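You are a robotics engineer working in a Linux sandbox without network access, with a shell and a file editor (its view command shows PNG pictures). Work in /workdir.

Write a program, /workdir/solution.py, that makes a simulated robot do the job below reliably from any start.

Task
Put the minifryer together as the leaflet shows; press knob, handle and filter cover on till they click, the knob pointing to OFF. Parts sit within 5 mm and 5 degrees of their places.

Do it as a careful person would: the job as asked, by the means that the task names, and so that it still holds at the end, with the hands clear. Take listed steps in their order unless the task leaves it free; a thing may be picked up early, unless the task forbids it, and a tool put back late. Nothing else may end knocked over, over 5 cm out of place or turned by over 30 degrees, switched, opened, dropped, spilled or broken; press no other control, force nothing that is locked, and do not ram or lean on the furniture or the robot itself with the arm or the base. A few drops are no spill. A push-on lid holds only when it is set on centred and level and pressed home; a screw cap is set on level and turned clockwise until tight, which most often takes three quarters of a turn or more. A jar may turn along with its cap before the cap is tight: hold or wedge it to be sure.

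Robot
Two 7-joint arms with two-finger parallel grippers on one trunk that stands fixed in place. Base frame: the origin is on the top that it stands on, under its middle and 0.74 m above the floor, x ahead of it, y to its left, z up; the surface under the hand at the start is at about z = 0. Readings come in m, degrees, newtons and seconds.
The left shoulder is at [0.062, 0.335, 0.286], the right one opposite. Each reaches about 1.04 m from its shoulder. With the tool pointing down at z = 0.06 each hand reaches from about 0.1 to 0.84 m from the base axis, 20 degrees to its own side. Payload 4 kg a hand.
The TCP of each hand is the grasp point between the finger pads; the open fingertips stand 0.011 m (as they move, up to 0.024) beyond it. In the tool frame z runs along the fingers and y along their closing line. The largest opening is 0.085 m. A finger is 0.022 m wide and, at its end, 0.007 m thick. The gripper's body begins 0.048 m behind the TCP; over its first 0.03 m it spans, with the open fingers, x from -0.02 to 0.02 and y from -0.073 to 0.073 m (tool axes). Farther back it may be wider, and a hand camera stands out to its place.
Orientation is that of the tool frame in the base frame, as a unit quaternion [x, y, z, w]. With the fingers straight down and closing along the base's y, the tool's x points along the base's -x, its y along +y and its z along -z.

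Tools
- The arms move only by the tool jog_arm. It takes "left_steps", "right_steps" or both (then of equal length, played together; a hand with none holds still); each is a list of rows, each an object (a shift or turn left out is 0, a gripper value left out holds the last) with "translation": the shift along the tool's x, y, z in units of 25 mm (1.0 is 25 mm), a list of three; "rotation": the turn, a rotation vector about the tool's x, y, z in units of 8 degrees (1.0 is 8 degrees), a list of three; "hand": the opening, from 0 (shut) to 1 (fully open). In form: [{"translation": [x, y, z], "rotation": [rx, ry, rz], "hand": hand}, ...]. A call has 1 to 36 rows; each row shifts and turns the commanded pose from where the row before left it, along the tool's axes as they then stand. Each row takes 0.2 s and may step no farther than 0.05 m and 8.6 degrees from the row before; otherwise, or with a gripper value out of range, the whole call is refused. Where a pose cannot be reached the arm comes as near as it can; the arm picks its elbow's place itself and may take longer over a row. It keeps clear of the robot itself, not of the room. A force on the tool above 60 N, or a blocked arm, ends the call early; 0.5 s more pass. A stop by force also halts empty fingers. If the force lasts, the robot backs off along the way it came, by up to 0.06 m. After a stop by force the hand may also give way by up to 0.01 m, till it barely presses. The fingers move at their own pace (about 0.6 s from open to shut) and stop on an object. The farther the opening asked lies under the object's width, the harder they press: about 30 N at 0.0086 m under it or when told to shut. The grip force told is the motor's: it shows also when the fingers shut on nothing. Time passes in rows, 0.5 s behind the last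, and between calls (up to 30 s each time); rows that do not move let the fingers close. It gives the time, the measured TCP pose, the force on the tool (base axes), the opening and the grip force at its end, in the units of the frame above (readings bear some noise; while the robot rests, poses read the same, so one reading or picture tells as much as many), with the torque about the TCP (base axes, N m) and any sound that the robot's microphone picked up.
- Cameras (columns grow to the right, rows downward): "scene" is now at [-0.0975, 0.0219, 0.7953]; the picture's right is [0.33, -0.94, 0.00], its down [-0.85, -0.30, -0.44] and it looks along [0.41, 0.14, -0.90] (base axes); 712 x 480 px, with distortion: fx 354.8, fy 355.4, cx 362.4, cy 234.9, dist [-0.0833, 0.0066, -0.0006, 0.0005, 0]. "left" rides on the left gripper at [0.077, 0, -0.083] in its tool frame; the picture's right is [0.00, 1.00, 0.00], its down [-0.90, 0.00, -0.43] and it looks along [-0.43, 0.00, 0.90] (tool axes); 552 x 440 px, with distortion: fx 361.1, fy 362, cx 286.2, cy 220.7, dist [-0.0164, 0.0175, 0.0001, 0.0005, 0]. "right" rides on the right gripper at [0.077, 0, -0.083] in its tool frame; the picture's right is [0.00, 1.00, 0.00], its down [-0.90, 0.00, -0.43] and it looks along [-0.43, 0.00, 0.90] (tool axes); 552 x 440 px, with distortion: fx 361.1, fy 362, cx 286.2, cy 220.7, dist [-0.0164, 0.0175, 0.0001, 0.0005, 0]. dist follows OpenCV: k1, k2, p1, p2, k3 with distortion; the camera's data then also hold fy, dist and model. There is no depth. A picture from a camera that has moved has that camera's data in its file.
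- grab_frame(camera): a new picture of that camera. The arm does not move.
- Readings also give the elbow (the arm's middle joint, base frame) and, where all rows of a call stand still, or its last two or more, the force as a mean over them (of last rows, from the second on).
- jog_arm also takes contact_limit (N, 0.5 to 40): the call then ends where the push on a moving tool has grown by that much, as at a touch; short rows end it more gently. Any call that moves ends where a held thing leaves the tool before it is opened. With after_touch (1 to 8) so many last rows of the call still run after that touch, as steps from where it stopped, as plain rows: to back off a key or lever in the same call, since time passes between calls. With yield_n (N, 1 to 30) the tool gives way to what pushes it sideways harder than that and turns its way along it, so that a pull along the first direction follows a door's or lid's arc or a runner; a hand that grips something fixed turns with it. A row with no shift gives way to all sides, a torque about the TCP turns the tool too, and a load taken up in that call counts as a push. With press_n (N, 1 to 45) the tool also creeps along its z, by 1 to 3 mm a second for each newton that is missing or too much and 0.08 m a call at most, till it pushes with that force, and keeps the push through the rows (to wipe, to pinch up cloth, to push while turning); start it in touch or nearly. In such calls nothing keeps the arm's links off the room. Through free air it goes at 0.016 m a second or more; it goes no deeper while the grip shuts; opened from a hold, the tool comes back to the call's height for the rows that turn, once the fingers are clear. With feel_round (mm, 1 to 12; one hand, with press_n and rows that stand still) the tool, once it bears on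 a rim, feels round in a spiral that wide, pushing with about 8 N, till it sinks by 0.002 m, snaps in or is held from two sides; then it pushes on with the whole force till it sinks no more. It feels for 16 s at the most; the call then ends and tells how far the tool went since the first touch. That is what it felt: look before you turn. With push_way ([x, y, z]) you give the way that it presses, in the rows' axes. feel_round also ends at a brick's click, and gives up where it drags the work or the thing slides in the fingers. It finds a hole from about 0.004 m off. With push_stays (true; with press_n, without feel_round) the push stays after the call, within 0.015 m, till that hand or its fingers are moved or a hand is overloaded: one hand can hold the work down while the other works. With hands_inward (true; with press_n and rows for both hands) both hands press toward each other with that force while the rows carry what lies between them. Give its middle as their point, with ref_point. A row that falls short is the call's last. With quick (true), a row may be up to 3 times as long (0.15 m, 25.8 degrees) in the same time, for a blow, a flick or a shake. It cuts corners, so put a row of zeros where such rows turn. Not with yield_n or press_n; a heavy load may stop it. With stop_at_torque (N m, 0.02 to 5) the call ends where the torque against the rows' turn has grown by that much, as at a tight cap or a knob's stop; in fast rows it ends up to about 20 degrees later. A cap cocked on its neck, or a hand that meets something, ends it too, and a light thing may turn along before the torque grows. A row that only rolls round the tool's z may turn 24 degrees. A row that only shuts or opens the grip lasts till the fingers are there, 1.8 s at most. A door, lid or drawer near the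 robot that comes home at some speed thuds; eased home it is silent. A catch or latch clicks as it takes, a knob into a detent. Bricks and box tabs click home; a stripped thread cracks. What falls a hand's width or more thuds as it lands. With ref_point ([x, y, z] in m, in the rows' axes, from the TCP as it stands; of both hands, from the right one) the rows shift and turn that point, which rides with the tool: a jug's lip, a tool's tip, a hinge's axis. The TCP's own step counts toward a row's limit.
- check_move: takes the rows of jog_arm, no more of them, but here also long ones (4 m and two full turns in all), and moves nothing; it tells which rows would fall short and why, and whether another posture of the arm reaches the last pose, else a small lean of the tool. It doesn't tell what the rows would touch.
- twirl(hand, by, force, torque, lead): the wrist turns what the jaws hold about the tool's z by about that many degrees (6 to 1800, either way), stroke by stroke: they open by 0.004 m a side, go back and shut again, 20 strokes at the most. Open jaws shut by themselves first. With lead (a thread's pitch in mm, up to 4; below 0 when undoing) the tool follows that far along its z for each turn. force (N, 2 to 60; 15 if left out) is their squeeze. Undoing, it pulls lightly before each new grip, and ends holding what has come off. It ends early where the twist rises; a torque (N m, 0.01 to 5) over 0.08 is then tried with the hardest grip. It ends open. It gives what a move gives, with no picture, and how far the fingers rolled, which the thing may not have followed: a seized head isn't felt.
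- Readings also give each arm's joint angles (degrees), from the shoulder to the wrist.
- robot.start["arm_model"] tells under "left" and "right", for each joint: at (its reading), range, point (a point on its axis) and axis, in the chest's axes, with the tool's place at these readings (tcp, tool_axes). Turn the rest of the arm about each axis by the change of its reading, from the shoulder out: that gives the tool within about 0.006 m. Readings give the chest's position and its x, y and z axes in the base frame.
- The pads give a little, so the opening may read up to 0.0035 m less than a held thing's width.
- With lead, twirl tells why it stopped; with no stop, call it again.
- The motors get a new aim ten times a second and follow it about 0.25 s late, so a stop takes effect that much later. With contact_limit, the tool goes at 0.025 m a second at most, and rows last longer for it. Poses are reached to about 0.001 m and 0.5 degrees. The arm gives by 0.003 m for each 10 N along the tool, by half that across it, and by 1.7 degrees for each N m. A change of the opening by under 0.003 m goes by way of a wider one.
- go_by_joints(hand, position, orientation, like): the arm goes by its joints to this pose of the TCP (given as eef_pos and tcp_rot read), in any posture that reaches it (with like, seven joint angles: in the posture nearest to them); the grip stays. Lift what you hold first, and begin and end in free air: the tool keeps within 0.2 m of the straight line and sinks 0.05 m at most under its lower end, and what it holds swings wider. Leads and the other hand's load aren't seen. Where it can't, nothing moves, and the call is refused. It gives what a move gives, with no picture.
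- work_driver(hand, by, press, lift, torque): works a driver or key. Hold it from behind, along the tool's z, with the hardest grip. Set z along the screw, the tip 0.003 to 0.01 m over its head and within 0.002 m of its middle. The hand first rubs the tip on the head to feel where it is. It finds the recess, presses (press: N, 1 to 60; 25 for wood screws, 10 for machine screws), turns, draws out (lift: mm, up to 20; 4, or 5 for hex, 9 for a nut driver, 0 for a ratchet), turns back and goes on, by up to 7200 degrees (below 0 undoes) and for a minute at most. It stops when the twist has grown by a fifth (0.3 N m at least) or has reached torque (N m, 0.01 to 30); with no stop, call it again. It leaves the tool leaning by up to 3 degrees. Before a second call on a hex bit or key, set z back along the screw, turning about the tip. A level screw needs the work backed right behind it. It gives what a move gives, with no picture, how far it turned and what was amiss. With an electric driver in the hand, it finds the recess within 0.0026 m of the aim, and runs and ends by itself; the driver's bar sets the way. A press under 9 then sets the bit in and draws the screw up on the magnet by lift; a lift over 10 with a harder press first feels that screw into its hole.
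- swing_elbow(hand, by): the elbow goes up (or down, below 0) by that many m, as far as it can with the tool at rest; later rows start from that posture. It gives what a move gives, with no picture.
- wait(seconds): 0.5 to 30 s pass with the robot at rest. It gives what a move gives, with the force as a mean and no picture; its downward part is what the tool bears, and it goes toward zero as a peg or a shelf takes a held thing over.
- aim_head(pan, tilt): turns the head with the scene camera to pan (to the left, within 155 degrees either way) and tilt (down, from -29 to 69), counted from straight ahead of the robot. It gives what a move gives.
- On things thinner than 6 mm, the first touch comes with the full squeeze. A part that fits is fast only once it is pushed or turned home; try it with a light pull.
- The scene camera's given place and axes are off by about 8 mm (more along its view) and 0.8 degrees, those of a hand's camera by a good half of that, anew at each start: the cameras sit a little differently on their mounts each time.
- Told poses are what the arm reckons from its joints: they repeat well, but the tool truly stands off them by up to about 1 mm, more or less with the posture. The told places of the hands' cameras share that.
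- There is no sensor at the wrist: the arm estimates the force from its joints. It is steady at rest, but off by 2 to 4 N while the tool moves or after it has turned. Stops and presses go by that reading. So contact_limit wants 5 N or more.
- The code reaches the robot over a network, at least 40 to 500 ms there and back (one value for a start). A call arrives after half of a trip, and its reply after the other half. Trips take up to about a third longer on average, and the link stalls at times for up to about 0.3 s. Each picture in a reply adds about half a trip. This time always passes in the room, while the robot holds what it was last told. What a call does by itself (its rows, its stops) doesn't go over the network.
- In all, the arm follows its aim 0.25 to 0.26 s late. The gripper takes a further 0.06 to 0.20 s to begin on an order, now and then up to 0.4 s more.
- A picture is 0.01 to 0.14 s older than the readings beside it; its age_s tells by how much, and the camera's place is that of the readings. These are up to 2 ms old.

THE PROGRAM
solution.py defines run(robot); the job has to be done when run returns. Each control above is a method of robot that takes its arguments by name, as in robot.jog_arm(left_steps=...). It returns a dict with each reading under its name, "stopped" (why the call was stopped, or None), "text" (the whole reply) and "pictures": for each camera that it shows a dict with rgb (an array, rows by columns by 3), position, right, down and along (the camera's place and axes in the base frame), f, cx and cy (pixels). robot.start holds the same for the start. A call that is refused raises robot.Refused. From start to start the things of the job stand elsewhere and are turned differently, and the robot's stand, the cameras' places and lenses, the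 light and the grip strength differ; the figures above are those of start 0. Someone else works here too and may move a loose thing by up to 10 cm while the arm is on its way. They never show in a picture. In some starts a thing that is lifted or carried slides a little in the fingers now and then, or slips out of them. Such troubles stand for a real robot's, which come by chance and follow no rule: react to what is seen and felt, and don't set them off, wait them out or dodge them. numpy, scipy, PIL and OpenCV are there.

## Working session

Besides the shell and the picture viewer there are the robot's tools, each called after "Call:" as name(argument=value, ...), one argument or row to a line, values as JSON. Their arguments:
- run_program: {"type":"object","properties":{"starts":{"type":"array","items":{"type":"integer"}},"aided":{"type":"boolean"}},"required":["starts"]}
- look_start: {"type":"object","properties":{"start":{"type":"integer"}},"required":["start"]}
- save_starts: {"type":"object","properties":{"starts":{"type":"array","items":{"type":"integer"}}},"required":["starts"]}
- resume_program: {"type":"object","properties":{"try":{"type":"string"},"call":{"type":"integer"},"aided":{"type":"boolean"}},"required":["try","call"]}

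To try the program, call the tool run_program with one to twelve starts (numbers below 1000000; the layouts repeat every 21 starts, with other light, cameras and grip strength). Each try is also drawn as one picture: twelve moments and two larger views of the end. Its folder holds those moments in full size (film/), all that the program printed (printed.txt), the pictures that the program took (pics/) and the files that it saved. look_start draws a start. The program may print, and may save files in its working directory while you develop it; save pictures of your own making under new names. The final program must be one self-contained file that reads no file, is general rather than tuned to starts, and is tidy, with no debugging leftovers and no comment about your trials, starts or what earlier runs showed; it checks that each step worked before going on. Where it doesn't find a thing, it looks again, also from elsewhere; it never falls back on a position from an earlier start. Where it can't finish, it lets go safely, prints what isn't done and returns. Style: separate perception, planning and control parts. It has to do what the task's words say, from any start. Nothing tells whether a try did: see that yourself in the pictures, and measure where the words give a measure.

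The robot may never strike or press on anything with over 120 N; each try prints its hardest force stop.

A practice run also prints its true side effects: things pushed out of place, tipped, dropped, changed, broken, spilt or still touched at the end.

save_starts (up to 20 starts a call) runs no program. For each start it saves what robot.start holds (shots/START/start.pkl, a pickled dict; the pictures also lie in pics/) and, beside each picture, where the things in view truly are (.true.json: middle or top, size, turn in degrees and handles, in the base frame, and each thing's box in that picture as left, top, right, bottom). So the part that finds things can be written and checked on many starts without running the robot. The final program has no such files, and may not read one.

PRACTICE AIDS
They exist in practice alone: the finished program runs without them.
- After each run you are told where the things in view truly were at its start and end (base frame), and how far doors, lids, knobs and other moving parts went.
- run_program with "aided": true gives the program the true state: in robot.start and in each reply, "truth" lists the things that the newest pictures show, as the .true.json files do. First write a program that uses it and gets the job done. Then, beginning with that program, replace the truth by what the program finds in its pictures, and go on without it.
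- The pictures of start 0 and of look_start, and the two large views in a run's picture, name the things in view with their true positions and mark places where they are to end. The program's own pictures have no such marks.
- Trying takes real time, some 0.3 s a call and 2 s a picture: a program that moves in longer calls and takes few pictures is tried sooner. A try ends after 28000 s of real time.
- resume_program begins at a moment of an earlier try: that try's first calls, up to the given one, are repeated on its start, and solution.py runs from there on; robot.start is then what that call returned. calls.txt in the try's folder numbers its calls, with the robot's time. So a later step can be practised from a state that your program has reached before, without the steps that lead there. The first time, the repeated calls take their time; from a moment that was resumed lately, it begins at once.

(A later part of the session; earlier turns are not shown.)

```bash
cd /workdir && cat src/12_gripper.py src/13_table.py src/20_view.py src/21_fit.py
```

```text
CAMERA_MOUNT = pose(np.array([[0, -0.9026, -0.4305], [1, 0, 0], [0, -0.4305, 0.9026]]), (0.077, 0, -0.083))
FULL_OPENING = 0.085
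TIP_BOXES, FINGER_BOXES = 4, 16  # how many of the hand's boxes make up its fingertips, and its fingers


def fingertip(opening):
    """How far the fingertips stand beyond the TCP at this opening."""
    return np.sqrt(0.0575 ** 2 - (opening / 2 - 0.0057) ** 2) - 0.033


@lru_cache(64)
def gripper_boxes(opening):
    """Boxes that hold the hand, in the tool frame, from the fingertips to the wrist."""
    half, tip = opening / 2 / MM, fingertip(opening) / MM
    knuckle = 62 + half / 7
    finger = [(span(11), (half, half + 7), (tip - 38, tip)),
              (span(8), (half + 7, half + 13), (tip - 38, tip - 5)),
              (span(19), (half + 3, half + 20), (tip - 54, tip - 37)),
              (span(14), (half + 18, half + 31), (tip - 56, tip - 43))]
    for share in (0.25, 0.5, 0.75, 1):
        outer = half + 31 + share * (knuckle - half - 31)
        inner = (half + 3) * (1 - share)
        finger.append((span(19), (inner, max(outer + 3, half + 26)), (tip - 62 - 36 * share, tip - 46 - 34 * share)))
    hand = Shape(1)
    for xs, ys, zs in finger:
        for side in (-1, 1):
            hand.box(xs, side * np.array(ys), zs)
    hand.box(span(20), span(30), (-100, -48))
    hand.post(0, 0, 39, (-350, -95))
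    hand.box((-56, -30), span(18), (-122, -82))
    hand.box((66, 102), span(13), (-114, -79))
    hand.box((38, 70), span(5), (-126, -100))
    hand.box((38, 82), span(46), (-175, -138))
    return hand.boxes


def stand_shape(shoulders):
    """Boxes that hold the mast of the scene camera and the columns of the arms."""
    stand = Shape(1)
    stand.box((-80, 40), span(55), (0, 100))
    stand.box((-100, 60), span(30), (80, 170))
    stand.box((-200, 10), span(30), (100, 900))
    for x, y, z in np.array(shoulders) / MM:
        stand.post(x, y, 46, (0, z))
        stand.post(x, y, 56, span(50, z))
    return stand


RIM = np.array([78.5, 0, 99]) * MM  # the middle of the pan's flange on one side


@dataclass(eq=False, repr=False)
class Grip:
    """Tool poses in a part's frame: as the part is taken, as it hangs in the fingers, as it is left."""
    take: np.ndarray
    hold: np.ndarray
    leave: np.ndarray
    width: float
    cost: float
    play: float = 6 * MM  # between each open finger and the part
    seats: bool = True  # whether it is fit for putting the part on its seat, or only for moving it


def pinch(point, yaw, width, lean):
    """The tool pose with the lowest corner of the fingertips at the height of the point.

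    At yaw 0 the fingers close along y; the hand leans about that line.
    """
    tips = np.array(point) * MM + 11 * MM * abs(np.sin(np.radians(lean))) * Z
    return shift(*tips) @ turn(Z, yaw) @ turn(Y, lean) @ shift(z=fingertip(width * MM)) @ turn(Y, 180)


def pinches(point, yaw, width, cost=0, seat_lean=30):
    """The grips on two parallel faces of a part, from either side and at several leans."""
    return [Grip(*[pinch(point, yaw + side, width, lean)] * 3, width * MM, cost + (lean / 17) ** 2,
                 seats=abs(lean) <= seat_lean) for side in (0, 180) for lean in range(-50, 51, 10)]


def rim_grips():
    """The pan is held by its flange, and hangs from it till its wall rests on the outer fingertip."""
    grips, width, hang = [], 10.7, 20
    for side, yaw, lean, slant in itertools.product((0, 180), (90, -90), (0, -15, 15), (hang - 1.5, 9, 0)):
        rim, fingers = turn(Z, side) @ shift(*RIM), pinch((0, 0, -28), yaw, width, lean)
        tools = [rim @ turn(Y, angle) @ fingers for angle in (slant, hang, 0)]
        grips.append(Grip(*tools, width * MM, (hang - slant) / 20 + abs(lean) / 5, play=12 * MM))
    return grips


@dataclass(eq=False, repr=False)
class Part:
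    name: str
    shape: Shape
    threshold: float  # the score at which it counts as seen
    host: "Part" = None  # what it is put on
    seat: np.ndarray = None  # its place in the host's frame
    grips: list = ()
    entry: float = 0.0  # how far above its seat it first meets the host
    drop: float = 0.0  # how far above its seat the fingers are stopped, and let go
    twins: tuple = (0,)  # the turns that leave it the same
    lookalike: int = 90  # turned by multiples of this, it may be mistaken for itself
    clicks: bool = False
    shy: float = 0.0  # how far in front of its seat it comes down, to pass the control head


HOUSING = Part("housing", housing_shape(), 0.48)
PAN = Part("pan", pan_shape(), 0.5, HOUSING, shift(z=21 * MM), rim_grips(), entry=103 * MM, twins=(0, 180))
HEAD = Part("control head", head_shape(), 0.5, HOUSING, shift(0, 113 * MM, 28 * MM),
            pinches((0, 0, 113), 0, 46), entry=94 * MM)
KNOB = Part("knob", knob_shape(), 0.45, HEAD, shift(z=146.5 * MM),
            pinches((0, 0, 11.5), 0, 12), entry=8 * MM, lookalike=20, clicks=True)
BASKET = Part("basket", basket_shape(), 0.5, HOUSING, shift(0, -4.5 * MM, 35 * MM),
              pinches((0, -77, 82), 90, 22, seat_lean=10), entry=87 * MM, drop=4 * MM)
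HANDLE = Part("handle", handle_shape(), 0.62, BASKET, shift(0, -108 * MM, 91.5 * MM),
              pinches((0, -3, 3), 90, 26) + pinches((0, -36, 3), 90, 26, seat_lean=-1)
              + pinches((0, -70, 3), 90, 26, cost=1, seat_lean=-1), entry=12 * MM, clicks=True)
LID = Part("lid", lid_shape(), 0.6, HOUSING, shift(z=114 * MM), pinches((0, -8, 31), 0, 16),
           entry=8 * MM, shy=6 * MM)
FILTER = Part("filter", filter_shape(), 0.55, LID, shift(0, 52 * MM, 26 * MM),
              pinches((0, 0, 3), 90, 57, seat_lean=20) + pinches((0, 0, 3), 0, 37, cost=2, seat_lean=20),
              entry=10 * MM, drop=6.5 * MM, twins=(0, 180))
COVER = Part("filter cover", cover_shape(), 0.66, LID, shift(0, 52 * MM, 26 * MM),
             pinches((0, 0, 3), 90, 72), entry=10 * MM, twins=(0, 180), clicks=True)

STEPS = PAN, HEAD, KNOB, BASKET, HANDLE, LID, FILTER, COVER
PLAINEST_FIRST = LID, HOUSING, PAN, HEAD, BASKET, COVER, HANDLE, KNOB, FILTER


# ======================================================================
# Perception
# ======================================================================

# Rows: brightness, redness and blueness from red, green and blue.
CHANNELS = np.float32([[0.3, 0.5, 0.2], [0.8, -0.6, -0.2], [-0.4, -0.2, 0.6]])
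BLOOM = 0.7  # how much the bright side of a blurred edge spills over the dark one


class View:
    """A picture with its camera's pose, its lens and its gradients."""

    def __init__(self, picture, hand, opening):
        self.rgb = np.ascontiguousarray(picture["rgb"], np.uint8)
        self.hand, self.opening = hand, opening
        self.focal = np.array([picture["f"], picture.get("fy", picture["f"])])
        self.centre = np.array([picture["cx"], picture["cy"]])
        self.distortion = np.array(picture.get("dist", np.zeros(5)), float)
        axes = np.array([picture["right"], picture["down"], picture["along"]]).T
        self.told = pose(Rotation.from_matrix(axes).as_matrix(), picture["position"])
        self.tool = self.told @ inverse(CAMERA_MOUNT)
        self.colours = cv2.GaussianBlur(self.rgb.astype(np.float32) @ CHANNELS.T, (0, 0), 0.7)
        self.slopes = [cv2.Scharr(self.colours, -1, *order, scale=1 / 32) for order in ((1, 0), (0, 1))]
        self.grain = max(0.25, float(np.median(np.abs(self.slopes[0][..., 0]))))
        self.correct(np.eye(4))

    def correct(self, mount_error):
        """Takes the camera's true seat into account and masks out the hand's own fingers."""
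        self.pose = self.told @ mount_error
        fingers = self.silhouette(gripper_boxes(self.opening)[:FINGER_BOXES], self.tool)
        self.free = cv2.erode(255 - fingers, np.ones((7, 7), np.uint8), borderValue=0)

    def unmasked(self):
        """This view with nothing masked out, and the fingers as a (shape, pose) pair that may hide things."""
        view, fingers = copy(self), Shape(0)
        view.free = cv2.erode(np.full_like(self.free, 255), np.ones((7, 7), np.uint8), borderValue=0)
        for corners in gripper_boxes(self.opening + 3 * MM)[:FINGER_BOXES]:
            fingers.box(*corners.T / MM)
        return view, (fingers, self.tool)

    def silhouette(self, boxes, frame):
        mask = np.zeros(self.rgb.shape[:2], np.uint8)
        for pixels, depth in zip(*self.project(apply(frame, box_corners(boxes)))):
            if depth.min() > 0.005:
                cv2.fillConvexPoly(mask, cv2.convexHull(np.round(pixels).astype(np.int32)), 255)
        return mask

    @cached_property
    def edges(self):
        """The pixels on edges, their rays, the rays one pixel on along each edge, and their qualities."""
        strongest = np.argmax(self.slopes[0] ** 2 + self.slopes[1] ** 2, axis=2)[..., None]
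        dx, dy = (np.take_along_axis(slope, strongest, axis=2)[..., 0] for slope in self.slopes)
        floor = 2 * self.grain + 0.01 * self.colours[..., 0]
        rows, columns = np.nonzero(cv2.Canny(*(np.int16(100 * d / floor) for d in (dx, dy)), 60, 120, L2gradient=True))
        pixels, along = np.c_[columns, rows], np.c_[dy[rows, columns], -dx[rows, columns]]
        quality = dot(along, along) / (dot(along, along) + floor[rows, columns] ** 2)
        return pixels, self.rays(pixels), self.rays(pixels + unit(along)), quality

    def project(self, points):
        """The pixels and depths of points given in the base frame."""
        local = (points - self.pose[:3, 3]) @ self.pose[:3, :3]
        flat = local[..., :2] / np.maximum(local[..., 2:], 1e-3)
        x, y = flat[..., 0], flat[..., 1]
        k1, k2, p1, p2, _ = self.distortion
        r2 = np.minimum(x * x + y * y, 2.0)
        radial = 1 + k1 * r2 + k2 * r2 * r2
        near = r2 < 2.0
        bent = np.stack([x * radial + near * (2 * p1 * x * y + p2 * (r2 + 2 * x * x)),
                         y * radial + near * (2 * p2 * x * y + p1 * (r2 + 2 * y * y))], axis=-1)
        return bent * self.focal + self.centre, local[..., 2]

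    def rays(self, pixels):
        """The directions of pixels in the camera's frame."""
        lens = np.array([[self.focal[0], 0, self.centre[0]], [0, self.focal[1], self.centre[1]], [0, 0, 1]])
        flat = cv2.undistortPoints(np.array(pixels, float).reshape(-1, 1, 2), lens, self.distortion)[:, 0]
        return np.c_[flat, np.ones(len(flat))]

    def sees(self, points):
        pixels, depth = self.project(points)
        return (sample(self.free, pixels) == 255) & (depth > 0.02)


def sample(image, pixels):
    """The image's values at an array of pixels; zero outside it."""
    grid = np.clip(pixels, -9, 30000).astype(np.float32)
    if grid.size == 0:
        return np.zeros(pixels.shape[:-1] + image.shape[2:], image.dtype)
    values = cv2.remap(image, grid if grid.ndim == 3 else grid[None], None, cv2.INTER_LINEAR)
    return values.reshape(pixels.shape[:-1] + image.shape[2:])


class Trace:
    """The edges that a shape at a given pose should show in one view.

    others lists the (shape, pose) pairs that may hide it.
    """

    def __init__(self, view, shape, frame, others=()):
        self.view = view
        eye = apply(inverse(frame), view.pose[:3, 3])
        points, outward, look, shows = shape.contours(eye)
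        index = np.flatnonzero(shows)
        hidden = rays_blocked(eye, points[index], shape.boxes) & shape.opaque
        hidden &= shape.edges["owner"][index, None] != np.arange(len(shape.boxes))
        index = index[~hidden.any(axis=1)]
        self.unhidden = len(index)
        index = index[view.sees(apply(frame, points[index]))]
        for other, place in others:
            into = inverse(place) @ frame
            ends = apply(into, eye), apply(into, points[index])
            halo = span(other.halo)[:, None]
            if rays_blocked(*ends, other.bounds[None] + halo).any():
                index = index[~rays_blocked(*ends, other.boxes[other.opaque] + halo).any(axis=1)]
        self.index, self.points, self.look = index, points[index], look[index]
        kind = shape.edges["kind"][index]
        self.glossy = np.where((kind == OUTLINE) & (self.look == DARK), 0.4, 0.0)  # black may outshine its ground
        self.weight = np.where(kind == WIRE, 0.25, 1.0)  # highlights blur a wire's edges
        self.pixels = view.project(apply(frame, self.points))[0]
        moved = view.project(apply(frame, self.points[:, None] + 1e-5 * np.eye(3)))[0]
        flow = (moved - self.pixels[:, None]) / 1e-5
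        along = np.einsum("nij,ni->nj", flow, shape.edges["tangent"][index])
        self.normals = unit(along[:, ::-1] * (1, -1))
        self.normals[dot(np.einsum("nij,ni->nj", flow, outward[index]), self.normals) < 0] *= -1
        push = np.einsum("nij,nj->ni", flow, self.normals)
        self.jacobian = np.c_[push, np.cross(self.points, push)]
        self.slack = np.hypot(0.95, 0.4 * MM * np.linalg.norm(push, axis=1))  # pixels

    def search(self, reach, keep=4):
        """The offsets (pixels) and qualities (0 to 1) of the best matching edges across each sample."""
        offsets = np.arange(-reach - 1, reach + 2, 1.0)
        pixels = self.pixels[:, None] + offsets[:, None] * self.normals[:, None]
        slope_x, slope_y = (sample(slope, pixels) for slope in self.view.slopes)
        nx, ny = self.normals.T[:, :, None, None]
        across, along = slope_x * nx + slope_y * ny, slope_y * nx - slope_x * ny
        look = self.look[:, None]
        strength = np.choose(look, [np.linalg.norm(across, axis=2), across[..., 0], -across[..., 0],
                                    -across[..., 1], across[..., 1]])
        strength = np.maximum(strength, -self.glossy[:, None] * strength)
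        skew = np.choose(look, [np.linalg.norm(along, axis=2)] + 2 * [along[..., 0]] + 2 * [along[..., 1]])
        before, peak, after = strength[:, :-2], strength[:, 1:-1], strength[:, 2:]
        valid = (peak > before) & (peak >= after) & (peak > 2.5 * self.view.grain)
        valid &= (np.abs(skew[:, 1:-1]) < 0.6 * peak) & (sample(self.view.free, pixels[:, 1:-1]) == 255)
        light = sample(self.view.colours, pixels)[..., 0]
        profile = np.log(np.maximum(strength, 0.1))
        bend = np.minimum(np.diff(profile, 2), -0.15)
        profile += BLOOM * np.log(light + 14)
        place = offsets[1:-1] + np.clip(0.5 * (profile[:, :-2] - profile[:, 2:]) / bend, -1.5, 1.5)
        peak = np.where(valid, peak, 0)
        floor = 2 * self.view.grain + 0.01 * light[:, 1:-1]
        quality = peak ** 2 / (peak ** 2 + floor ** 2) * np.sqrt(peak / (peak.max(axis=1, keepdims=True) + 1e-6))
        best = np.argsort(-quality, axis=1)[:, :keep]
        return np.take_along_axis(place, best, axis=1), np.take_along_axis(quality, best, axis=1)


def match(places, qualities, expected, blur):
    """For each sample, the likeliest edge offset near the expected one, and the trust in it."""
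    weights = qualities * np.exp(-0.5 * ((places - expected[:, None]) / blur) ** 2)
    total = weights.sum(axis=1)
    return dot(weights, places) / (total + 1e-9), total / (total + 0.15)


@dataclass
class Fit:
    frame: np.ndarray
    score: float  # the share of the expected edges that were found
    cover: float  # how much of the shape was in sight, counted in whole views

    @property
    def evidence(self):
        return self.score * min(1.0, self.cover / 0.6)


WIDE = ((16, 6.0), (10, 3.0), (5, 1.5), (3, 0.9), (3, 0.7))  # search reach and tolerance, in pixels
CLOSE = WIDE[1:]
FINE = WIDE[2:]


def prior(shifts, turns, about=np.eye(4)):
    """The stiffness that lets a pose be off by so many mm along, and degrees round, the axes of about."""
    axes = about[:3, :3].T
    carry = np.block([[axes, np.cross(about[:3, 3], axes)], [np.zeros((3, 3)), axes]])
    carry /= np.r_[np.multiply(shifts, MM), np.radians(turns)][:, None]
    return carry.T @ carry


def upright_prior(across, height, tilt, yaw):
    return prior((across, across, height), (tilt, tilt, yaw))


def traces_of(shape, frame, views, others):
    some = apply(frame, shape.edges["point"][::5])
    traces = [Trace(view, shape, frame, others) for view in views if view.sees(some).any()]
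    return [trace for trace in traces if len(trace.index)]


def judge(shape, frame, views, others=()):
    found, whole = [], 1
    for trace in traces_of(shape, frame, views, others):
        places, qualities = trace.search(3)
        found.extend((qualities * np.exp(-0.5 * (places / trace.slack[:, None]) ** 2)).max(axis=1))
        whole = max(whole, trace.unhidden)
    return Fit(frame, float(np.sum(found)) / (len(found) + 5), len(found) / whole)


def fit_edges(shape, guess, views, stiffness, others=(), schedule=CLOSE):
    """Moves a shape from the guess till its edges lie on those of the views."""
    frame = guess
    for reach, blur in schedule:
        traces = traces_of(shape, frame, views, others)
        if not traces:
            break
        jacobian = np.concatenate([trace.jacobian for trace in traces])
        weight = np.concatenate([trace.weight for trace in traces]) / max(blur, 1.0) ** 2
        places, qualities = (np.concatenate(found) for found in zip(*(trace.search(reach) for trace in traces)))
        away, step = step_between(guess, frame), np.zeros(6)
        for tolerance in blur * np.linspace(1.3, 0.9, 6):
            offsets, trust = match(places, qualities, jacobian @ step, tolerance)
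            weighted = jacobian.T * trust * weight
            step = np.linalg.solve(weighted @ jacobian + stiffness, weighted @ offsets - stiffness @ away)
        frame = frame @ nudge(step)
    return judge(shape, frame, views, others)


def best_fit(shape, guesses, *arguments):
    fits = (fit_edges(shape, guess, *arguments) for guess in guesses)
    return max(fits, key=lambda fit: fit.evidence, default=Fit(np.eye(4), 0, 0))
```

```bash
cd /workdir && cat src/22_calibrate.py src/23_find.py src/24_scene.py src/30_arm.py
```

```text
MOUNT_PRIOR = upright_prior(6, 6, 0.7, 0.7)
ARM_PRIOR = upright_prior(0.35, 0.35, 0.03, 0.03)  # how far the told pose of a single picture is off


def calibrate(views, things, mounts, schedule=CLOSE):
    """Fits the cameras' mount errors and the poses of things, given as (shape, pose, prior), to the views.

    Returns the new poses and mount errors.
    """
    hands = list(mounts)
    priors = [MOUNT_PRIOR] * len(hands) + [ARM_PRIOR] * len(views) + [thing[2] for thing in things]
    stiffness = block_diag(*priors)
    state = np.zeros((len(priors), 6))
    mount_errors, view_errors, steps = np.split(state, [len(hands), len(hands) + len(views)])
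    mount_errors[:] = list(mounts.values())
    for reach, blur in schedule:
        placed = [(shape, frame @ nudge(step)) for (shape, frame, _), step in zip(things, steps)]
        terms = []
        for v, view in enumerate(views):
            hand = hands.index(view.hand)
            view.correct(nudge(mount_errors[hand] + view_errors[v]))
            for t, (shape, frame) in enumerate(placed):
                trace = Trace(view, shape, frame, placed[:t] + placed[t + 1:])
                if len(trace.index) >= 10:
                    local = inverse(view.pose) @ frame
                    push = trace.jacobian[:, :3] @ local[:3, :3].T
                    camera = -np.c_[push, np.cross(apply(local, trace.points), push)]
                    blocks = np.array([hand, len(hands) + v, len(hands) + len(views) + t])
                    columns = (6 * blocks[:, None] + np.arange(6)).ravel()
                    terms.append((columns, np.c_[camera, camera, trace.jacobian], trace.weight, trace.search(reach)))
        change = np.zeros(state.size)
        for tolerance in blur * np.linspace(1.3, 0.9, 6):
            normal, pull = stiffness.copy(), -stiffness @ state.ravel()
            for columns, jacobian, weight, found in terms:
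                offsets, trust = match(*found, jacobian @ change[columns], tolerance)
                weighted = jacobian.T * trust * weight / max(blur, 1.0) ** 2
                normal[np.ix_(columns, columns)] += weighted @ jacobian
                pull[columns] += weighted @ offsets
            change = np.linalg.solve(normal, pull)
        state += change.reshape(-1, 6)
    for view, error in zip(views, view_errors):
        view.correct(nudge(mount_errors[hands.index(view.hand)] + error))
    return [frame @ nudge(step) for (_, frame, _), step in zip(things, steps)], dict(zip(hands, mount_errors))


TABLE = np.array([[-0.03, -0.8], [0.72, 0.85]])  # where things are looked for: lowest and highest x, y
BINS = 12  # edge directions told apart


def edge_map(view, keep, height, corner, size, cell):
    """For each direction, a plan of where the view shows such an edge, taken to lie at this height."""
    _, *rays, quality = (values[keep] for values in view.edges)
    eye, rays = view.pose[:3, 3], [ray @ view.pose[:3, :3].T for ray in rays]
    here, ahead = (eye[:2] + ray[:, :2] * (height - eye[2]) / np.minimum(ray[:, 2:], -1e-3) for ray in rays)
    cells = np.round((here - corner) / cell).astype(int)
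    inside = np.all((cells >= 0) & (cells < size), axis=1)
    direction = np.arctan2(*(ahead - here)[inside].T[::-1]) / np.pi * BINS
    maps = np.zeros((BINS, *size), np.uint8)
    for rounding in (np.floor, np.ceil):
        maps[(rounding(direction).astype(int) % BINS, *cells[inside].T)] = 100 * quality[inside]
    maps = np.array([cv2.dilate(layer, None) for layer in maps])
    maps = np.array([np.maximum(layer, cv2.dilate(layer, None) // 2) for layer in maps], np.int16)
    clutter = maps.sum(axis=0, dtype=np.int16) // BINS
    return np.concatenate([maps - clutter, [np.minimum(clutter, 60) - 40]])


def propose(shape, view, others, count=3):
    """Upright poses on the table at which the shape's level edges agree best with one view."""
    cell = 4 * MM if np.ptp(shape.bounds, axis=0).max() > 0.12 else 2 * MM
    outline, directions = shape.plan
    points = np.concatenate([outline, shape.mesh])
    heights = np.round(points[:, 2] / (2 * cell)) * 2 * cell
    pad = int(np.linalg.norm(points[:, :2], axis=1).max() / cell) + 2
    grid = np.stack(np.meshgrid(*(np.arange(*ends, 0.02) for ends in TABLE.T), [0.05]), axis=-1).reshape(-1, 3)
    seen = grid[view.sees(grid) & (np.linalg.norm(grid - view.pose[:3, 3], axis=1) < 0.8), :2]
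    covered = np.max([255 - view.free] + [view.silhouette(other.boxes, place) for other, place in others], axis=0)
    keep = cv2.dilate(covered, None, iterations=2).T[tuple(view.edges[0].T)] == 0
    if not len(seen) or not keep.any():
        return []
    corner = seen.min(axis=0) - 0.02
    rows, columns = size = ((np.ptp(seen, axis=0) + 0.04) / cell).astype(int)
    maps = {z: edge_map(view, keep, z + 4 * MM, corner - pad * cell, size + 2 * pad, cell) for z in set(heights)}
    best, best_yaw = np.zeros(size, np.int16), np.zeros(size, np.float32)
    for yaw in np.linspace(0, 360, 2 * pad + 12, endpoint=False):
        offsets = np.round(apply(turn(Z, yaw), points)[:, :2] / cell).astype(int) + pad
        layers = list(np.round((directions + yaw) / 180 * BINS).astype(int) % BINS) + [BINS] * len(shape.mesh)
        total = np.zeros(size, np.int16)
        for (x, y), layer, z in zip(offsets, layers, heights):
            total += maps[z][layer, x:x + rows, y:y + columns]
        best_yaw[total > best] = yaw
        best = np.maximum(best, total)
    found = []
    for _ in range(count):
        x, y = np.unravel_index(best.argmax(), size)
        frame = shift(*(corner + cell * np.array([x, y])), 4 * MM) @ turn(Z, best_yaw[x, y])
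        found.append(Fit(frame, best[x, y] / 100 / len(outline), 1))
        best[max(x - 8, 0):x + 9, max(y - 8, 0):y + 9] = 0
    return found


def find(shape, views, others, stiffness=upright_prior(4, 4, 5, 5), tries=10):
    """The pose on the table at which the shape fits the views best."""
    proposals = sorted((fit for view in views for fit in propose(shape, view, others)), key=lambda fit: -fit.score)
    return best_fit(shape, [proposal.frame for proposal in proposals[:tries]], views, stiffness, others)


def orient(shape, frame, views, others, step):
    """The best fit among the shape's turns round its middle, which may look much alike."""
    middle = shift(*shape.bounds.mean(axis=0))
    guesses = [frame @ middle @ turn(Z, yaw) @ inverse(middle) for yaw in range(0, 360, step)]
    return best_fit(shape, guesses, views, upright_prior(3, 3, 5, 10), others)


AROUND = np.array([(0, 0), (4, 4), (-4, 4), (-4, -4), (4, -4)])  # first guesses, in mm from where a thing should be


def nearest_twin(part, frame, like):
    return min((frame @ turn(Z, twin) for twin in part.twins), key=lambda twin: gap(twin, like)[1])


class Scene:
    """Where things stand, as far as the pictures have told."""

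    def __init__(self, shoulders):
        self.stand = stand_shape(list(shoulders.values()))
        self.mounts = {side: np.zeros(6) for side in shoulders}
        self.places = {}
        self.fryer = [HOUSING]  # the parts that are together
        self.boards = []
        self.bounds = np.zeros((2, 3))  # of all the places where parts were seen

    def others(self, *parts):
        things = [(other.shape, place) for other, place in self.places.items() if other not in parts]
        return things + [(self.stand, np.eye(4))]

    def seat(self, part):
        """Where the part belongs, given where its host stands."""
        return level(self.places[part.host] @ part.seat)

    def misfit(self, part):
        """The step from the part's seat to where it is."""
        return step_between(self.seat(part), nearest_twin(part, self.places[part], self.seat(part)))

    def support(self, part, frame, margin=0.0):
        """The height of the surface under a part, or None if the part lies across the edge of a board."""
        footprint = part.shape.bounds[None] + np.outer((-1, 1), (margin, margin, 0.05))
        for board, place in self.boards:
            if separation(footprint, level(frame), board.boxes, place) < 0:
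                overhang = np.abs(extent(footprint, inverse(place) @ level(frame))) - board.bounds[1]
                return BOARD_THICKNESS if overhang[:, :2].max() < 0 else None
        return 0.0

    def settled(self, part, frame):
        """The pose at which a part seen at frame can rest, and the prior that keeps it resting."""
        height = self.support(part, frame, -1 * MM)
        if height is None or abs(frame[2, 3] - height) > 4 * MM:
            return frame, upright_prior(5, 5, 5, 5)
        return shift(z=height - frame[2, 3]) @ level(frame), upright_prior(5, 0.3, 0.2, 5)

    def survey(self, views):
        """Calibrates the hands' cameras, and finds the parts and the boards that they may lie on."""
        marks = []
        for part in PLAINEST_FIRST[:2]:
            fit = max((find(part.shape, [view], []) for view in views), key=lambda f: f.score * f.cover)
            if fit.evidence > part.threshold:
                marks.append((part.shape, fit.frame, upright_prior(10, 10, 5, 5)))
        _, self.mounts = calibrate(views, marks, self.mounts, WIDE[:1] + WIDE)
        self.places, self.boards = {}, []
        for part in PLAINEST_FIRST:
            self.locate(part, views)
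        for board in board_shape(330), board_shape(300):
            fit = find(board, views, self.others() + self.boards, upright_prior(4, 4, 0.1, 3))
            if fit.evidence > 0.58:
                self.boards.append((board, shift(z=-fit.frame[2, 3]) @ level(fit.frame)))
        marks = [(part.shape, *self.settled(part, place)) for part, place in self.places.items()]
        places, self.mounts = calibrate(views, marks, self.mounts, FINE)
        self.places = dict(zip(self.places, places))

    def locate(self, part, views):
        """Looks for a loose part anywhere in the views; tells whether it was found."""
        others = self.others(part)
        fit = orient(part.shape, find(part.shape, views, others).frame, views, others, part.lookalike)
        if fit.evidence < part.threshold:
            return False
        if self.boards:
            guess, stiffness = self.settled(part, fit.frame)
            resting = fit_edges(part.shape, guess, views, stiffness, others)
            fit = resting if resting.score > fit.score - 0.06 else fit
        self.places[part] = fit.frame
        low, high = extent(part.shape.boxes, fit.frame)
        self.bounds = np.minimum(self.bounds[0], low), np.maximum(self.bounds[1], high)
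        return True

    def track(self, part, views, stiffness=upright_prior(1.5, 0.5, 0.7, 3)):
        """Refines the place of a part; tells whether it still stands there."""
        fit = fit_edges(part.shape, self.places[part], views, stiffness, self.others(part))
        if fit.cover < 0.1:
            return True
        if fit.score < 0.85 * part.threshold:
            return False
        self.places[part] = fit.frame
        return True

    def body(self, parts):
        """The shape of parts that move as one, in the frame of the first."""
        frame = self.places[parts[0]]
        return merge([(part.shape, nearest_twin(part, self.places[part], frame)) for part in parts], frame)

    def put(self, parts, frame):
        first = self.places[parts[0]]
        self.places.update({part: frame @ nudge(step_between(first, self.places[part])) for part in parts})

    def track_fryer(self, views):
        """Follows the parts that are together as one body; tells whether they were seen."""
        whole, frame, others = self.body(self.fryer), self.places[HOUSING], self.others(*self.fryer)
        fit = fit_edges(whole, frame, views, upright_prior(1, 0.3, 0.1, 0.5), others, FINE)
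        if fit.cover < 0.1:
            return True
        guesses = [frame @ shift(x * MM, y * MM) for x, y in AROUND * 2]
        moved = best_fit(whole, guesses[:1] if fit.score > 0.55 else guesses, views, upright_prior(4, 0.3, 0.1, 2), others)
        fit = moved if moved.score > fit.score + 0.06 else fit
        if fit.score < 0.33:
            return False
        self.put(self.fryer, fit.frame)
        return True

    def locate_fryer(self, views):
        """Looks for the parts that are together anywhere in the views; tells whether they were found."""
        whole, others = self.body(self.fryer), self.others(*self.fryer)
        fit = orient(whole, find(whole, views, others, upright_prior(4, 4, 1, 4)).frame, views, others, 90)
        if fit.evidence > 0.4:
            self.put(self.fryer, fit.frame)
        return fit.evidence > 0.4

    def track_seated(self, parts, views):
        """Sees where parts that move as one have come to lie near their seat; tells whether they were seen."""
        whole, left, others = self.body(parts), self.places[parts[0]], self.others(*parts)
        seat = nearest_twin(parts[0], self.seat(parts[0]), left)
        fit = best_fit(whole, [seat @ shift(x * MM, y * MM) for x, y in AROUND], views, upright_prior(3, 0.3, 0.1, 2), others)
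        astray = best_fit(whole, [left, fit.frame, seat @ shift(z=7 * MM)], views, upright_prior(4, 6, 6, 4), others)
        fit = astray if astray.score > fit.score + 0.06 else fit
        self.put(parts, fit.frame)
        return fit.score > 0.7 * parts[0].threshold

    def track_held(self, part, held, view):
        """The pose in the tool frame of a part in the fingers, which was last at held; None if it is not seen."""
        pads = shift(z=fingertip(view.opening) - 8 * MM)
        view, fingers = view.unmasked()
        others, about = self.others(part) + [fingers], inverse(held) @ pads
        best = fit_edges(part.shape, view.tool @ held, [view], prior((1, 1, 0.3), (0.7, 1, 1), about), others, FINE)
        slides = [(0, 0, 0)]
        if best.score < part.threshold:
            slides = itertools.product((0, -7, 7), (0, 7), (0, -10, 10))
        for x, z, swing in slides:
            guess = view.tool @ pads @ shift(x * MM, 0, z * MM) @ turn(Y, swing) @ inverse(about)
            fit = fit_edges(part.shape, guess, [view], prior((4, 1.5, 4), (3, 6, 3), about), others, WIDE)
            if fit.score - 0.04 > best.score:
                best = replace(fit, score=fit.score - 0.04)
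        if best.score < 0.6 * part.threshold:
            return None
        self.places[part] = best.frame
        return inverse(view.tool) @ best.frame


# ======================================================================
# Planning
# ======================================================================

class Arm:
    """The kinematics of one arm, with its elbow kept upright over the line from shoulder to wrist."""

    def __init__(self, model, chest):
        self.limits = np.array(model["range"])
        frame, points, axes = chest, [], []
        for point, axis, angle in zip(np.array(model["point"]), unit(np.array(model["axis"])), model["at"]):
            points.append(apply(frame, point))
            axes.append(frame[:3, :3] @ axis)
            frame = frame @ shift(*point) @ turn(axis, -angle) @ shift(*-point)
        # With all joints at zero the arm stands straight up, and its axes lie along z and y by turns.
        self.upright = frame @ pose(Rotation.from_matrix(np.array(model["tool_axes"]).T).as_matrix(), model["tcp"])
        self.signs = np.sign(np.sum(axes, axis=1))
        self.shoulder = np.r_[points[0][:2], points[1][2]]
        self.upper, self.fore = points[3][2] - points[1][2], points[5][2] - points[3][2]
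        self.offset = points[5][1] - self.shoulder[1]
        self.wrist_in_tool = np.append(apply(inverse(self.upright), points[5]), 1)

    def reach(self, tools):
        """From the shoulder to the wrist."""
        return tools[..., :3, :] @ self.wrist_in_tool - self.shoulder

    def solve(self, tools):
        """For tool poses: the joint angles, and their margins (degrees; below 0 if out of reach)."""
        tools = np.array(tools)
        x, y, z = self.reach(tools).T
        out = np.sqrt(np.maximum(x * x + y * y - self.offset ** 2, 1e-6))
        cosine = (out * out + z * z - self.upper ** 2 - self.fore ** 2) / (2 * self.upper * self.fore)
        elbow = np.arccos(np.clip(cosine, -1, 1))
        swing = np.arctan2(y, x) - np.arctan2(self.offset, out)
        pitch = np.arctan2(out, z) - np.arctan2(self.fore * np.sin(elbow), self.upper + self.fore * np.cos(elbow))
        forearm = Rotation.from_euler("ZY", np.c_[swing, pitch + elbow])
        wrist = forearm.inv().as_matrix() @ tools[:, :3, :3] @ self.upright[:3, :3].T
        angles = np.c_[swing, pitch, 0 * swing, elbow, np.arctan2(wrist[:, 1, 2], wrist[:, 0, 2]),
                       np.arccos(np.clip(wrist[:, 2, 2], -1, 1)), np.arctan2(wrist[:, 2, 1], -wrist[:, 2, 0])]
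        angles = wrap(np.degrees(angles))
        joints = angles * self.signs
        room = np.minimum(joints - self.limits[:, 0], self.limits[:, 1] - joints)
        room[:, 3] = np.minimum(4 * room[:, 3], angles[:, 3] - 12)  # neither folded nor straight
        room[:, 5] = np.minimum(room[:, 5], angles[:, 5] - 5)
        return joints, room.min(axis=1)
```

```bash
cd /workdir && cat src/31_plan.py src/40_hand.py src/41_crew.py
```

```text
TABLE_TOP = np.array([[[-1, -2, -0.1], [2, 2, -2 * MM]]])
PERCH_HEIGHT = 0.31  # from here an empty hand may travel by its joints
STAND_OFF = 0.07  # how far before a grip the hand stops to look
RELAY_COST = 4  # of laying a part down in between to take it anew


@dataclass
class Plan:
    """How one hand brings a part to a goal."""
    side: str
    grip: Grip
    goal: np.ndarray  # the part's pose at the end
    cost: float
    seats: bool  # whether the goal is the part's seat or a spot on the table


def raised(frame, height):
    return shift(z=max(height - frame[2, 3], 0)) @ frame


class Planner:
    """Chooses the hand, the grip and the route for a part, given where the other things stand."""

    def __init__(self, arms, part, scene):
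        self.arms, self.part, self.scene = arms, part, scene
        self.things = [(shape.boxes, place) for shape, place in scene.others(part)]
        self.ground = [(shape.boxes, shift(z=-2 * MM) @ place) for shape, place in scene.boards] + [(TABLE_TOP, np.eye(4))]
        self.unknown = self.beyond(*scene.bounds)
        self.clear_height = max(extent(*thing)[1][2] for thing in self.things[:-1]) + 0.022

    @staticmethod
    def beyond(low, high):
        """Boxes for the space beside and behind the parts, where walls or the leaning leaflet may be."""
        room = Shape(1)
        room.box(span(2000), (max(470, high[1] / MM + 70), 2000), span(2000))
        room.box(span(2000), (min(-470, low[1] / MM - 120), -2000), span(2000))
        for x, z in ((540, 60), (580, 120), (620, 180), (660, 240), (700, 280), (740, 2000)):
            room.box((x, 2000), span(2000), (-2000, z))
        return room.boxes

    def clearance(self, boxes, frames):
        return min(separation(boxes, frame, *obstacle) for frame in frames for obstacle in self.things + self.ground)

    def trespass(self, boxes, frames):
        return max(0, -min(separation(boxes, frame, self.unknown, np.eye(4)) for frame in frames))

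    def overhead(self, tool):
        """The pose above this one at which an empty hand is clear of everything."""
        return raised(tool, self.clear_height + 0.03)

    def perch(self, side, tool):
        """A pose high above this one and well within the arm's reach."""
        reach = self.arms[side].reach(tool) * (1, 1, 0)
        return raised(shift(*unit(reach) * min(0.58 - np.linalg.norm(reach), 0)) @ tool, PERCH_HEIGHT)

    def lifted(self, tool, hold):
        """The pose above this one at which the part in the fingers is clear of everything."""
        lowest = extent(self.part.shape.boxes, tool @ inverse(hold))[0][2]
        return shift(z=max(self.clear_height - lowest, 0)) @ tool

    def sweeps(self, side, start, end, hold):
        """Ways from one tool pose to another that swing round the shoulder and keep the part level."""
        arm = self.arms[side]
        joints = arm.solve([start, end])[0]
        first, last = (np.array([np.hypot(x, y), np.arctan2(y, x), z]) for x, y, z in
                       (tool[:3, 3] - arm.shoulder for tool in (start, end)))
        places = [tool @ inverse(hold) for tool in (start, end)]
        tilts = [step_between(level(place), place) for place in places]
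        spin = np.diff(joints * arm.signs, axis=0)[0] @ (1, 0, 0, 0, -0.6, 0, -1)
        spin += wrap(yaw_of(places[1]) - yaw_of(places[0]) - spin)
        middle = np.array([0.35, -0.4 * np.sign(arm.shoulder[1]), max(first[2], last[2])])
        for stops in ([], [(middle, 0), (middle, 1)], [(middle, 0.2), (middle, 0.8)], [(middle, 0.5)]):
            knots = np.array([np.r_[polar, share] for polar, share in [(first, 0), *stops, (last, 1)]])
            tools = [start]
            for a, b in zip(knots, knots[1:]):
                count = int(np.abs((b - a) / (0.08, 0.17, 0.08, 20 / (abs(spin) + 1))).max()) + 1
                for radius, azimuth, z, share in np.linspace(a, b, count + 1)[1:]:
                    tilt = tilts[1] + (tilts[0] - tilts[1]) * max(1 - len(tools) / 4, 0)
                    axes = (turn(Z, yaw_of(places[0]) + share * spin) @ nudge(tilt) @ hold)[:3, :3]
                    tools.append(pose(axes, arm.shoulder + (radius * np.cos(azimuth), radius * np.sin(azimuth), z)))
            yield tools[:-1] + [end]

    def strain(self, side, tools):
        """The cost of following these tool poses, by how near the arm comes to its limits."""
        joints, margins = self.arms[side].solve(tools)
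        if margins.min() < 3 or np.abs(np.diff(joints, axis=0)).max() > 100:
            return np.inf
        return max(0, 25 - margins.min()) ** 2 / 120

    def route(self, side, start, end, hold, width):
        """The cost and the tool poses of the best way to carry the part between two lifted poses."""
        hand, load, best = gripper_boxes(width), self.part.shape.boxes, (np.inf, None)
        for tools in self.sweeps(side, start, end, hold):
            cost = self.strain(side, tools) + 0.02 * len(tools)
            places = [tool @ inverse(hold) for tool in tools]
            cost += 100 * (self.trespass(hand, tools) + self.trespass(load, places) - self.trespass(load, places[:1]))
            if cost < best[0] and min(self.clearance(hand, tools), self.clearance(load, places)) > 0.012:
                best = cost, tools
        return best

    def cost_at(self, side, tool, grip, short=0.0):
        """The cost of bringing the open hand down to this pose, or to so far short of it, and away again."""
        tool = shift(z=short) @ tool
        near = tool @ shift(z=-STAND_OFF)
        way = [tool, tool @ shift(z=-STAND_OFF / 2), near, self.overhead(near), self.perch(side, near)]
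        cost = self.strain(side, way)
        if cost == np.inf:
            return cost
        hand = gripper_boxes(min(grip.width + 2 * grip.play, FULL_OPENING))
        fingers = min(self.clearance(boxes[:TIP_BOXES], way[:1]) for boxes in (hand, gripper_boxes(grip.width)))
        body = self.clearance(hand[TIP_BOXES:], way[:4])
        if fingers < 0 or body < 2 * MM:
            return np.inf
        return cost + 100 * self.trespass(hand, way) + 300 * max(12 * MM - body, 0) + 1000 * max(3 * MM - fingers, 0)

    def ways_to_take(self, place, grips, penalties):
        costs = {(side, grip): grip.cost + penalties.get((side, grip), 0) + self.cost_at(side, place @ grip.take, grip)
                 for side, grip in grips}
        return {key: cost for key, cost in costs.items() if cost < np.inf}

    def ways_to_leave(self, goals, grips, seats):
        plans = [Plan(side, grip, goal, self.cost_at(side, goal @ grip.leave, grip, self.part.drop + 8 * MM), seats)
                 for side, grip in grips for goal in goals]
        return [plan for plan in plans if plan.cost < np.inf]

    def join(self, place, takes, leaves, limit):
        """The cheapest plan, under the limit, that joins a way to take the part with a way to leave it."""
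        best = None
        options = [replace(plan, cost=plan.cost + takes.get((plan.side, plan.grip), np.inf)) for plan in leaves]
        for plan in sorted(options, key=lambda option: option.cost):
            if plan.cost >= limit - 0.2:
                break
            grip = plan.grip
            ends = (self.lifted(tool, grip.hold) for tool in (place @ grip.take, plan.goal @ grip.hold))
            plan.cost += self.route(plan.side, *ends, grip.hold, grip.width)[0]
            if plan.cost < limit:
                best, limit = plan, plan.cost
        return best

    def free_spots(self):
        """Poses on the table, with room round them, at which the part could be laid down."""
        bounds = self.part.shape.bounds
        middle, radius = shift(*-bounds.mean(axis=0)[:2]), np.linalg.norm(np.ptp(bounds, axis=0)[:2]) / 2
        probe, spots = np.array([[[0, 0, 0.012], [0, 0, 0.3]]]), []
        for x, y in itertools.product(np.arange(0.18, 0.47, 0.03), np.arange(-0.6, 0.61, 0.03)):
            free = min(separation(probe, shift(x, y), *thing) for thing in self.things + [(self.unknown, np.eye(4))])
            if free > radius:
                spots.append((min(free - radius, 0.07) - 0.1 * np.hypot(2 * (x - 0.36), y), x, y))
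        poses, chosen = [], []
        for _, *spot in sorted(spots, reverse=True):
            if len(chosen) < 4 and all(np.hypot(*np.subtract(spot, other)) > 0.12 for other in chosen):
                frames = [shift(*spot) @ turn(Z, yaw) @ middle for yaw in range(0, 360, 45)]
                heights = [self.scene.support(self.part, frame, 5 * MM) for frame in frames]
                flat = [shift(z=height) @ frame for frame, height in zip(frames, heights) if height is not None]
                poses += flat
                chosen += [spot] * bool(flat)
        return poses

    def plan(self, place, seat, penalties):
        """The best plan that takes the part to its seat, or to a spot from which that is easy; else None."""
        grips = list(itertools.product(self.arms, self.part.grips))
        takes = self.ways_to_take(place, grips, penalties)
        seatings = self.ways_to_leave([seat @ turn(Z, twin) for twin in self.part.twins],
                                      [(side, grip) for side, grip in grips if grip.seats], True)
        best = self.join(place, takes, seatings, np.inf)
        easiest = sorted(takes, key=takes.get)[:6]
        for spot in self.free_spots() if takes else ():
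            limit = (best.cost if best else np.inf) - RELAY_COST
            if takes[easiest[0]] + 1 > limit:
                break
            again = self.ways_to_take(spot, {(plan.side, plan.grip) for plan in seatings}, {})
            second = self.join(spot, again, seatings, limit - takes[easiest[0]])
            first = second and self.join(place, takes, self.ways_to_leave([spot], easiest, False), limit - second.cost)
            if first:
                best = replace(first, cost=first.cost + second.cost + RELAY_COST)
        return best

    def plan_slide(self, place, seat, penalties):
        """The best plan that takes hold of a part on its host, to slide it to the middle of its seat; else None."""
        plans = [Plan(side, replace(grip, take=grip.leave, hold=grip.leave), nearest_twin(self.part, seat, place),
                      grip.cost + penalties.get((side, grip), 0) + self.cost_at(side, place @ grip.leave, grip, 8 * MM), True)
                 for side in self.arms for grip in self.part.grips if grip.seats]
        return min((plan for plan in plans if plan.cost < np.inf), key=lambda plan: plan.cost, default=None)


# ======================================================================
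# Control
# ======================================================================

MOST_ROWS = 36
FREE_PACE, CARRY_PACE, GENTLE_PACE, TOUCH_PACE = 0.04, 0.025, 0.01, 0.004  # metres a row
TOUCH = 8  # newtons


class Setback(Exception):
    """Something did not go as planned; the step may be tried again."""


class Moved(Setback):
    """A thing is no longer where it was seen."""


class Hand:
    """One arm with its gripper and its camera."""

    def __init__(self, robot, side):
        self.robot, self.side, self.reply = robot, side, robot.start
        chest = pose(np.array(robot.start["chest axes"]).T, robot.start["chest position"])
        self.arm = Arm(robot.start["arm_model"][side], chest)
        self.bias = np.zeros(3)  # from the told place of the tool to the one that its camera is told by
        self.mount_error = np.eye(4)  # of its camera
        self.clicked = False

    def call(self, control, **arguments):
        try:
            self.reply = getattr(self.robot, control)(**arguments)
        except self.robot.Refused as refusal:
            raise Setback(f"the {self.side} arm refused: {refusal}") from refusal
        self.clicked |= any(sound in str(self.reply.get("heard")) for sound in ("snap", "click"))
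        return self.reply["stopped"]

    def jog(self, rows, **options):
        return self.call("jog_arm", **{f"{self.side}_steps": rows}, **options)

    @property
    def tool(self):
        axes = Rotation.from_quat(self.reply[f"{self.side}_tcp_rot"]).as_matrix()
        return pose(axes, self.reply[f"{self.side}_eef_pos"] + self.bias)

    @property
    def width(self):
        return float(np.clip(self.reply[f"{self.side}_width"], 0, FULL_OPENING))

    def picture(self):
        self.call("wait", seconds=0.5)
        view = View(self.robot.grab_frame(camera=self.side)["pictures"][self.side], self.side, self.width)
        view.correct(self.mount_error)
        self.bias = self.bias + view.tool[:3, 3] - self.tool[:3, 3]
        return view

    def follow(self, goals, pace, **options):
        """Moves the tool along straight lines through the goals; returns why it was stopped, or None."""
        poses = [self.tool]
        for goal in goals:
            start, (distance, angle) = poses[-1], gap(poses[-1], goal)
            count = int(max(distance / pace, angle / min(280 * pace, 8))) + 1
            poses += [start @ nudge(step_between(start, goal) * (i + 1) / count) for i in range(count)]
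        steps = [step_between(a, b) for a, b in zip(poses, poses[1:])]
        rows = [{"translation": (step[:3] / 0.025).tolist(), "rotation": (np.degrees(step[3:]) / 8).tolist()}
                for step in steps]
        for first in range(0, len(rows), MOST_ROWS):
            stopped = self.jog(rows[first:first + MOST_ROWS], **options)
            if stopped:
                return stopped
        return None

    def move(self, *goals, pace=FREE_PACE):
        """Moves through free air, and checks that the tool arrived."""
        for _ in range(2):
            stopped = self.follow(goals, pace)
            if stopped:
                raise Setback(f"the {self.side} arm was stopped: {stopped}")
            distance, angle = gap(self.tool, goals[-1])
            if distance < 3 * MM and angle < 1.5:
                return
            if distance > 0.03:
                break
            goals = goals[-1:]
        raise Setback(f"the {self.side} arm fell short of its goal")

    def feel_to(self, *goals, limit=TOUCH):
        """Moves slowly through the goals; tells whether it ended early at a touch."""
        return bool(self.follow(goals, TOUCH_PACE, contact_limit=limit))

    def travel(self, goal):
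        """Brings the empty hand from one pose high in the air to another."""
        if max(gap(self.tool, goal) / np.array([0.005, 2])) < 1:
            return
        stopped = self.call("go_by_joints", hand=self.side, position=goal[:3, 3].tolist(),
                            orientation=Rotation.from_matrix(goal[:3, :3]).as_quat().tolist(),
                            like=self.arm.solve([goal])[0][0].tolist())
        if stopped:
            raise Setback(f"the {self.side} arm was stopped: {stopped}")

    def open(self, width):
        self.jog([{"hand": min(width / FULL_OPENING, 1.0)}, {}, {}])

    def press(self, force, **options):
        """Pushes straight down with the force."""
        self.jog([{}] * 8, press_n=force, push_way=(-self.tool[2, :3]).tolist(), **options)

    def look_around(self):
        """Pictures from either side of where the hand is, high in the air."""
        here, views = self.tool, []
        for side in (1, -1):
            aside = shift(z=0.04) @ here @ shift(0.05, side * 0.07)
            self.move(aside if self.arm.solve([aside])[1][0] > 5 else here)
            views.append(self.picture())
        return views


# Poses from which the left hand sees the table (x, y, z, yaw, lean); the right hand's are mirrored.
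LOOKOUTS = ((0.36, 0.30, 0.42, 80, 15), (0.48, 0.32, 0.40, 125, 15), (0.36, 0.25, 0.42, 180, -10),
            (0.33, 0.15, 0.42, -90, 0), (0.40, 0.10, 0.40, 30, -5))
DETOURS = ((0, 0, 0, 0, 0), (-0.06, 0, -0.02, 25, 0), (-0.02, -0.04, 0.03, -25, 0))  # added to them, to look again
REST = (0.33, 0.33, 0.76, 180, -50)


def station(side, x, y, z, yaw, lean):
    mirror = 1 if side == "left" else -1
    return shift(x, mirror * y, z) @ turn(Z, mirror * yaw) @ turn(Y, 180 - lean)


class Crew:
    """Both hands. One works at a time, while the other rests out of its way."""

    def __init__(self, robot):
        self.hands = {side: Hand(robot, side) for side in ("left", "right")}
        self.arms = {side: hand.arm for side, hand in self.hands.items()}
        self.hand = self.hands["right"]

    def use(self, side):
        if side != self.hand.side:
            self.rest()
            self.hands[side].reply = self.hand.reply
            self.hand = self.hands[side]
        if self.hand.width < FULL_OPENING - 2 * MM:
            self.hand.open(FULL_OPENING)
        return self.hand

    def rest(self):
        self.hand.travel(station(self.hand.side, *REST))

    def tours(self):
        """Yields ever more views of the whole table."""
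        views = []
        for detour in DETOURS:
            for side in self.hands:
                hand = self.use(side)
                for lookout in LOOKOUTS:
                    hand.travel(station(side, *np.add(lookout, detour)))
                    views.append(hand.picture())
            yield views
```

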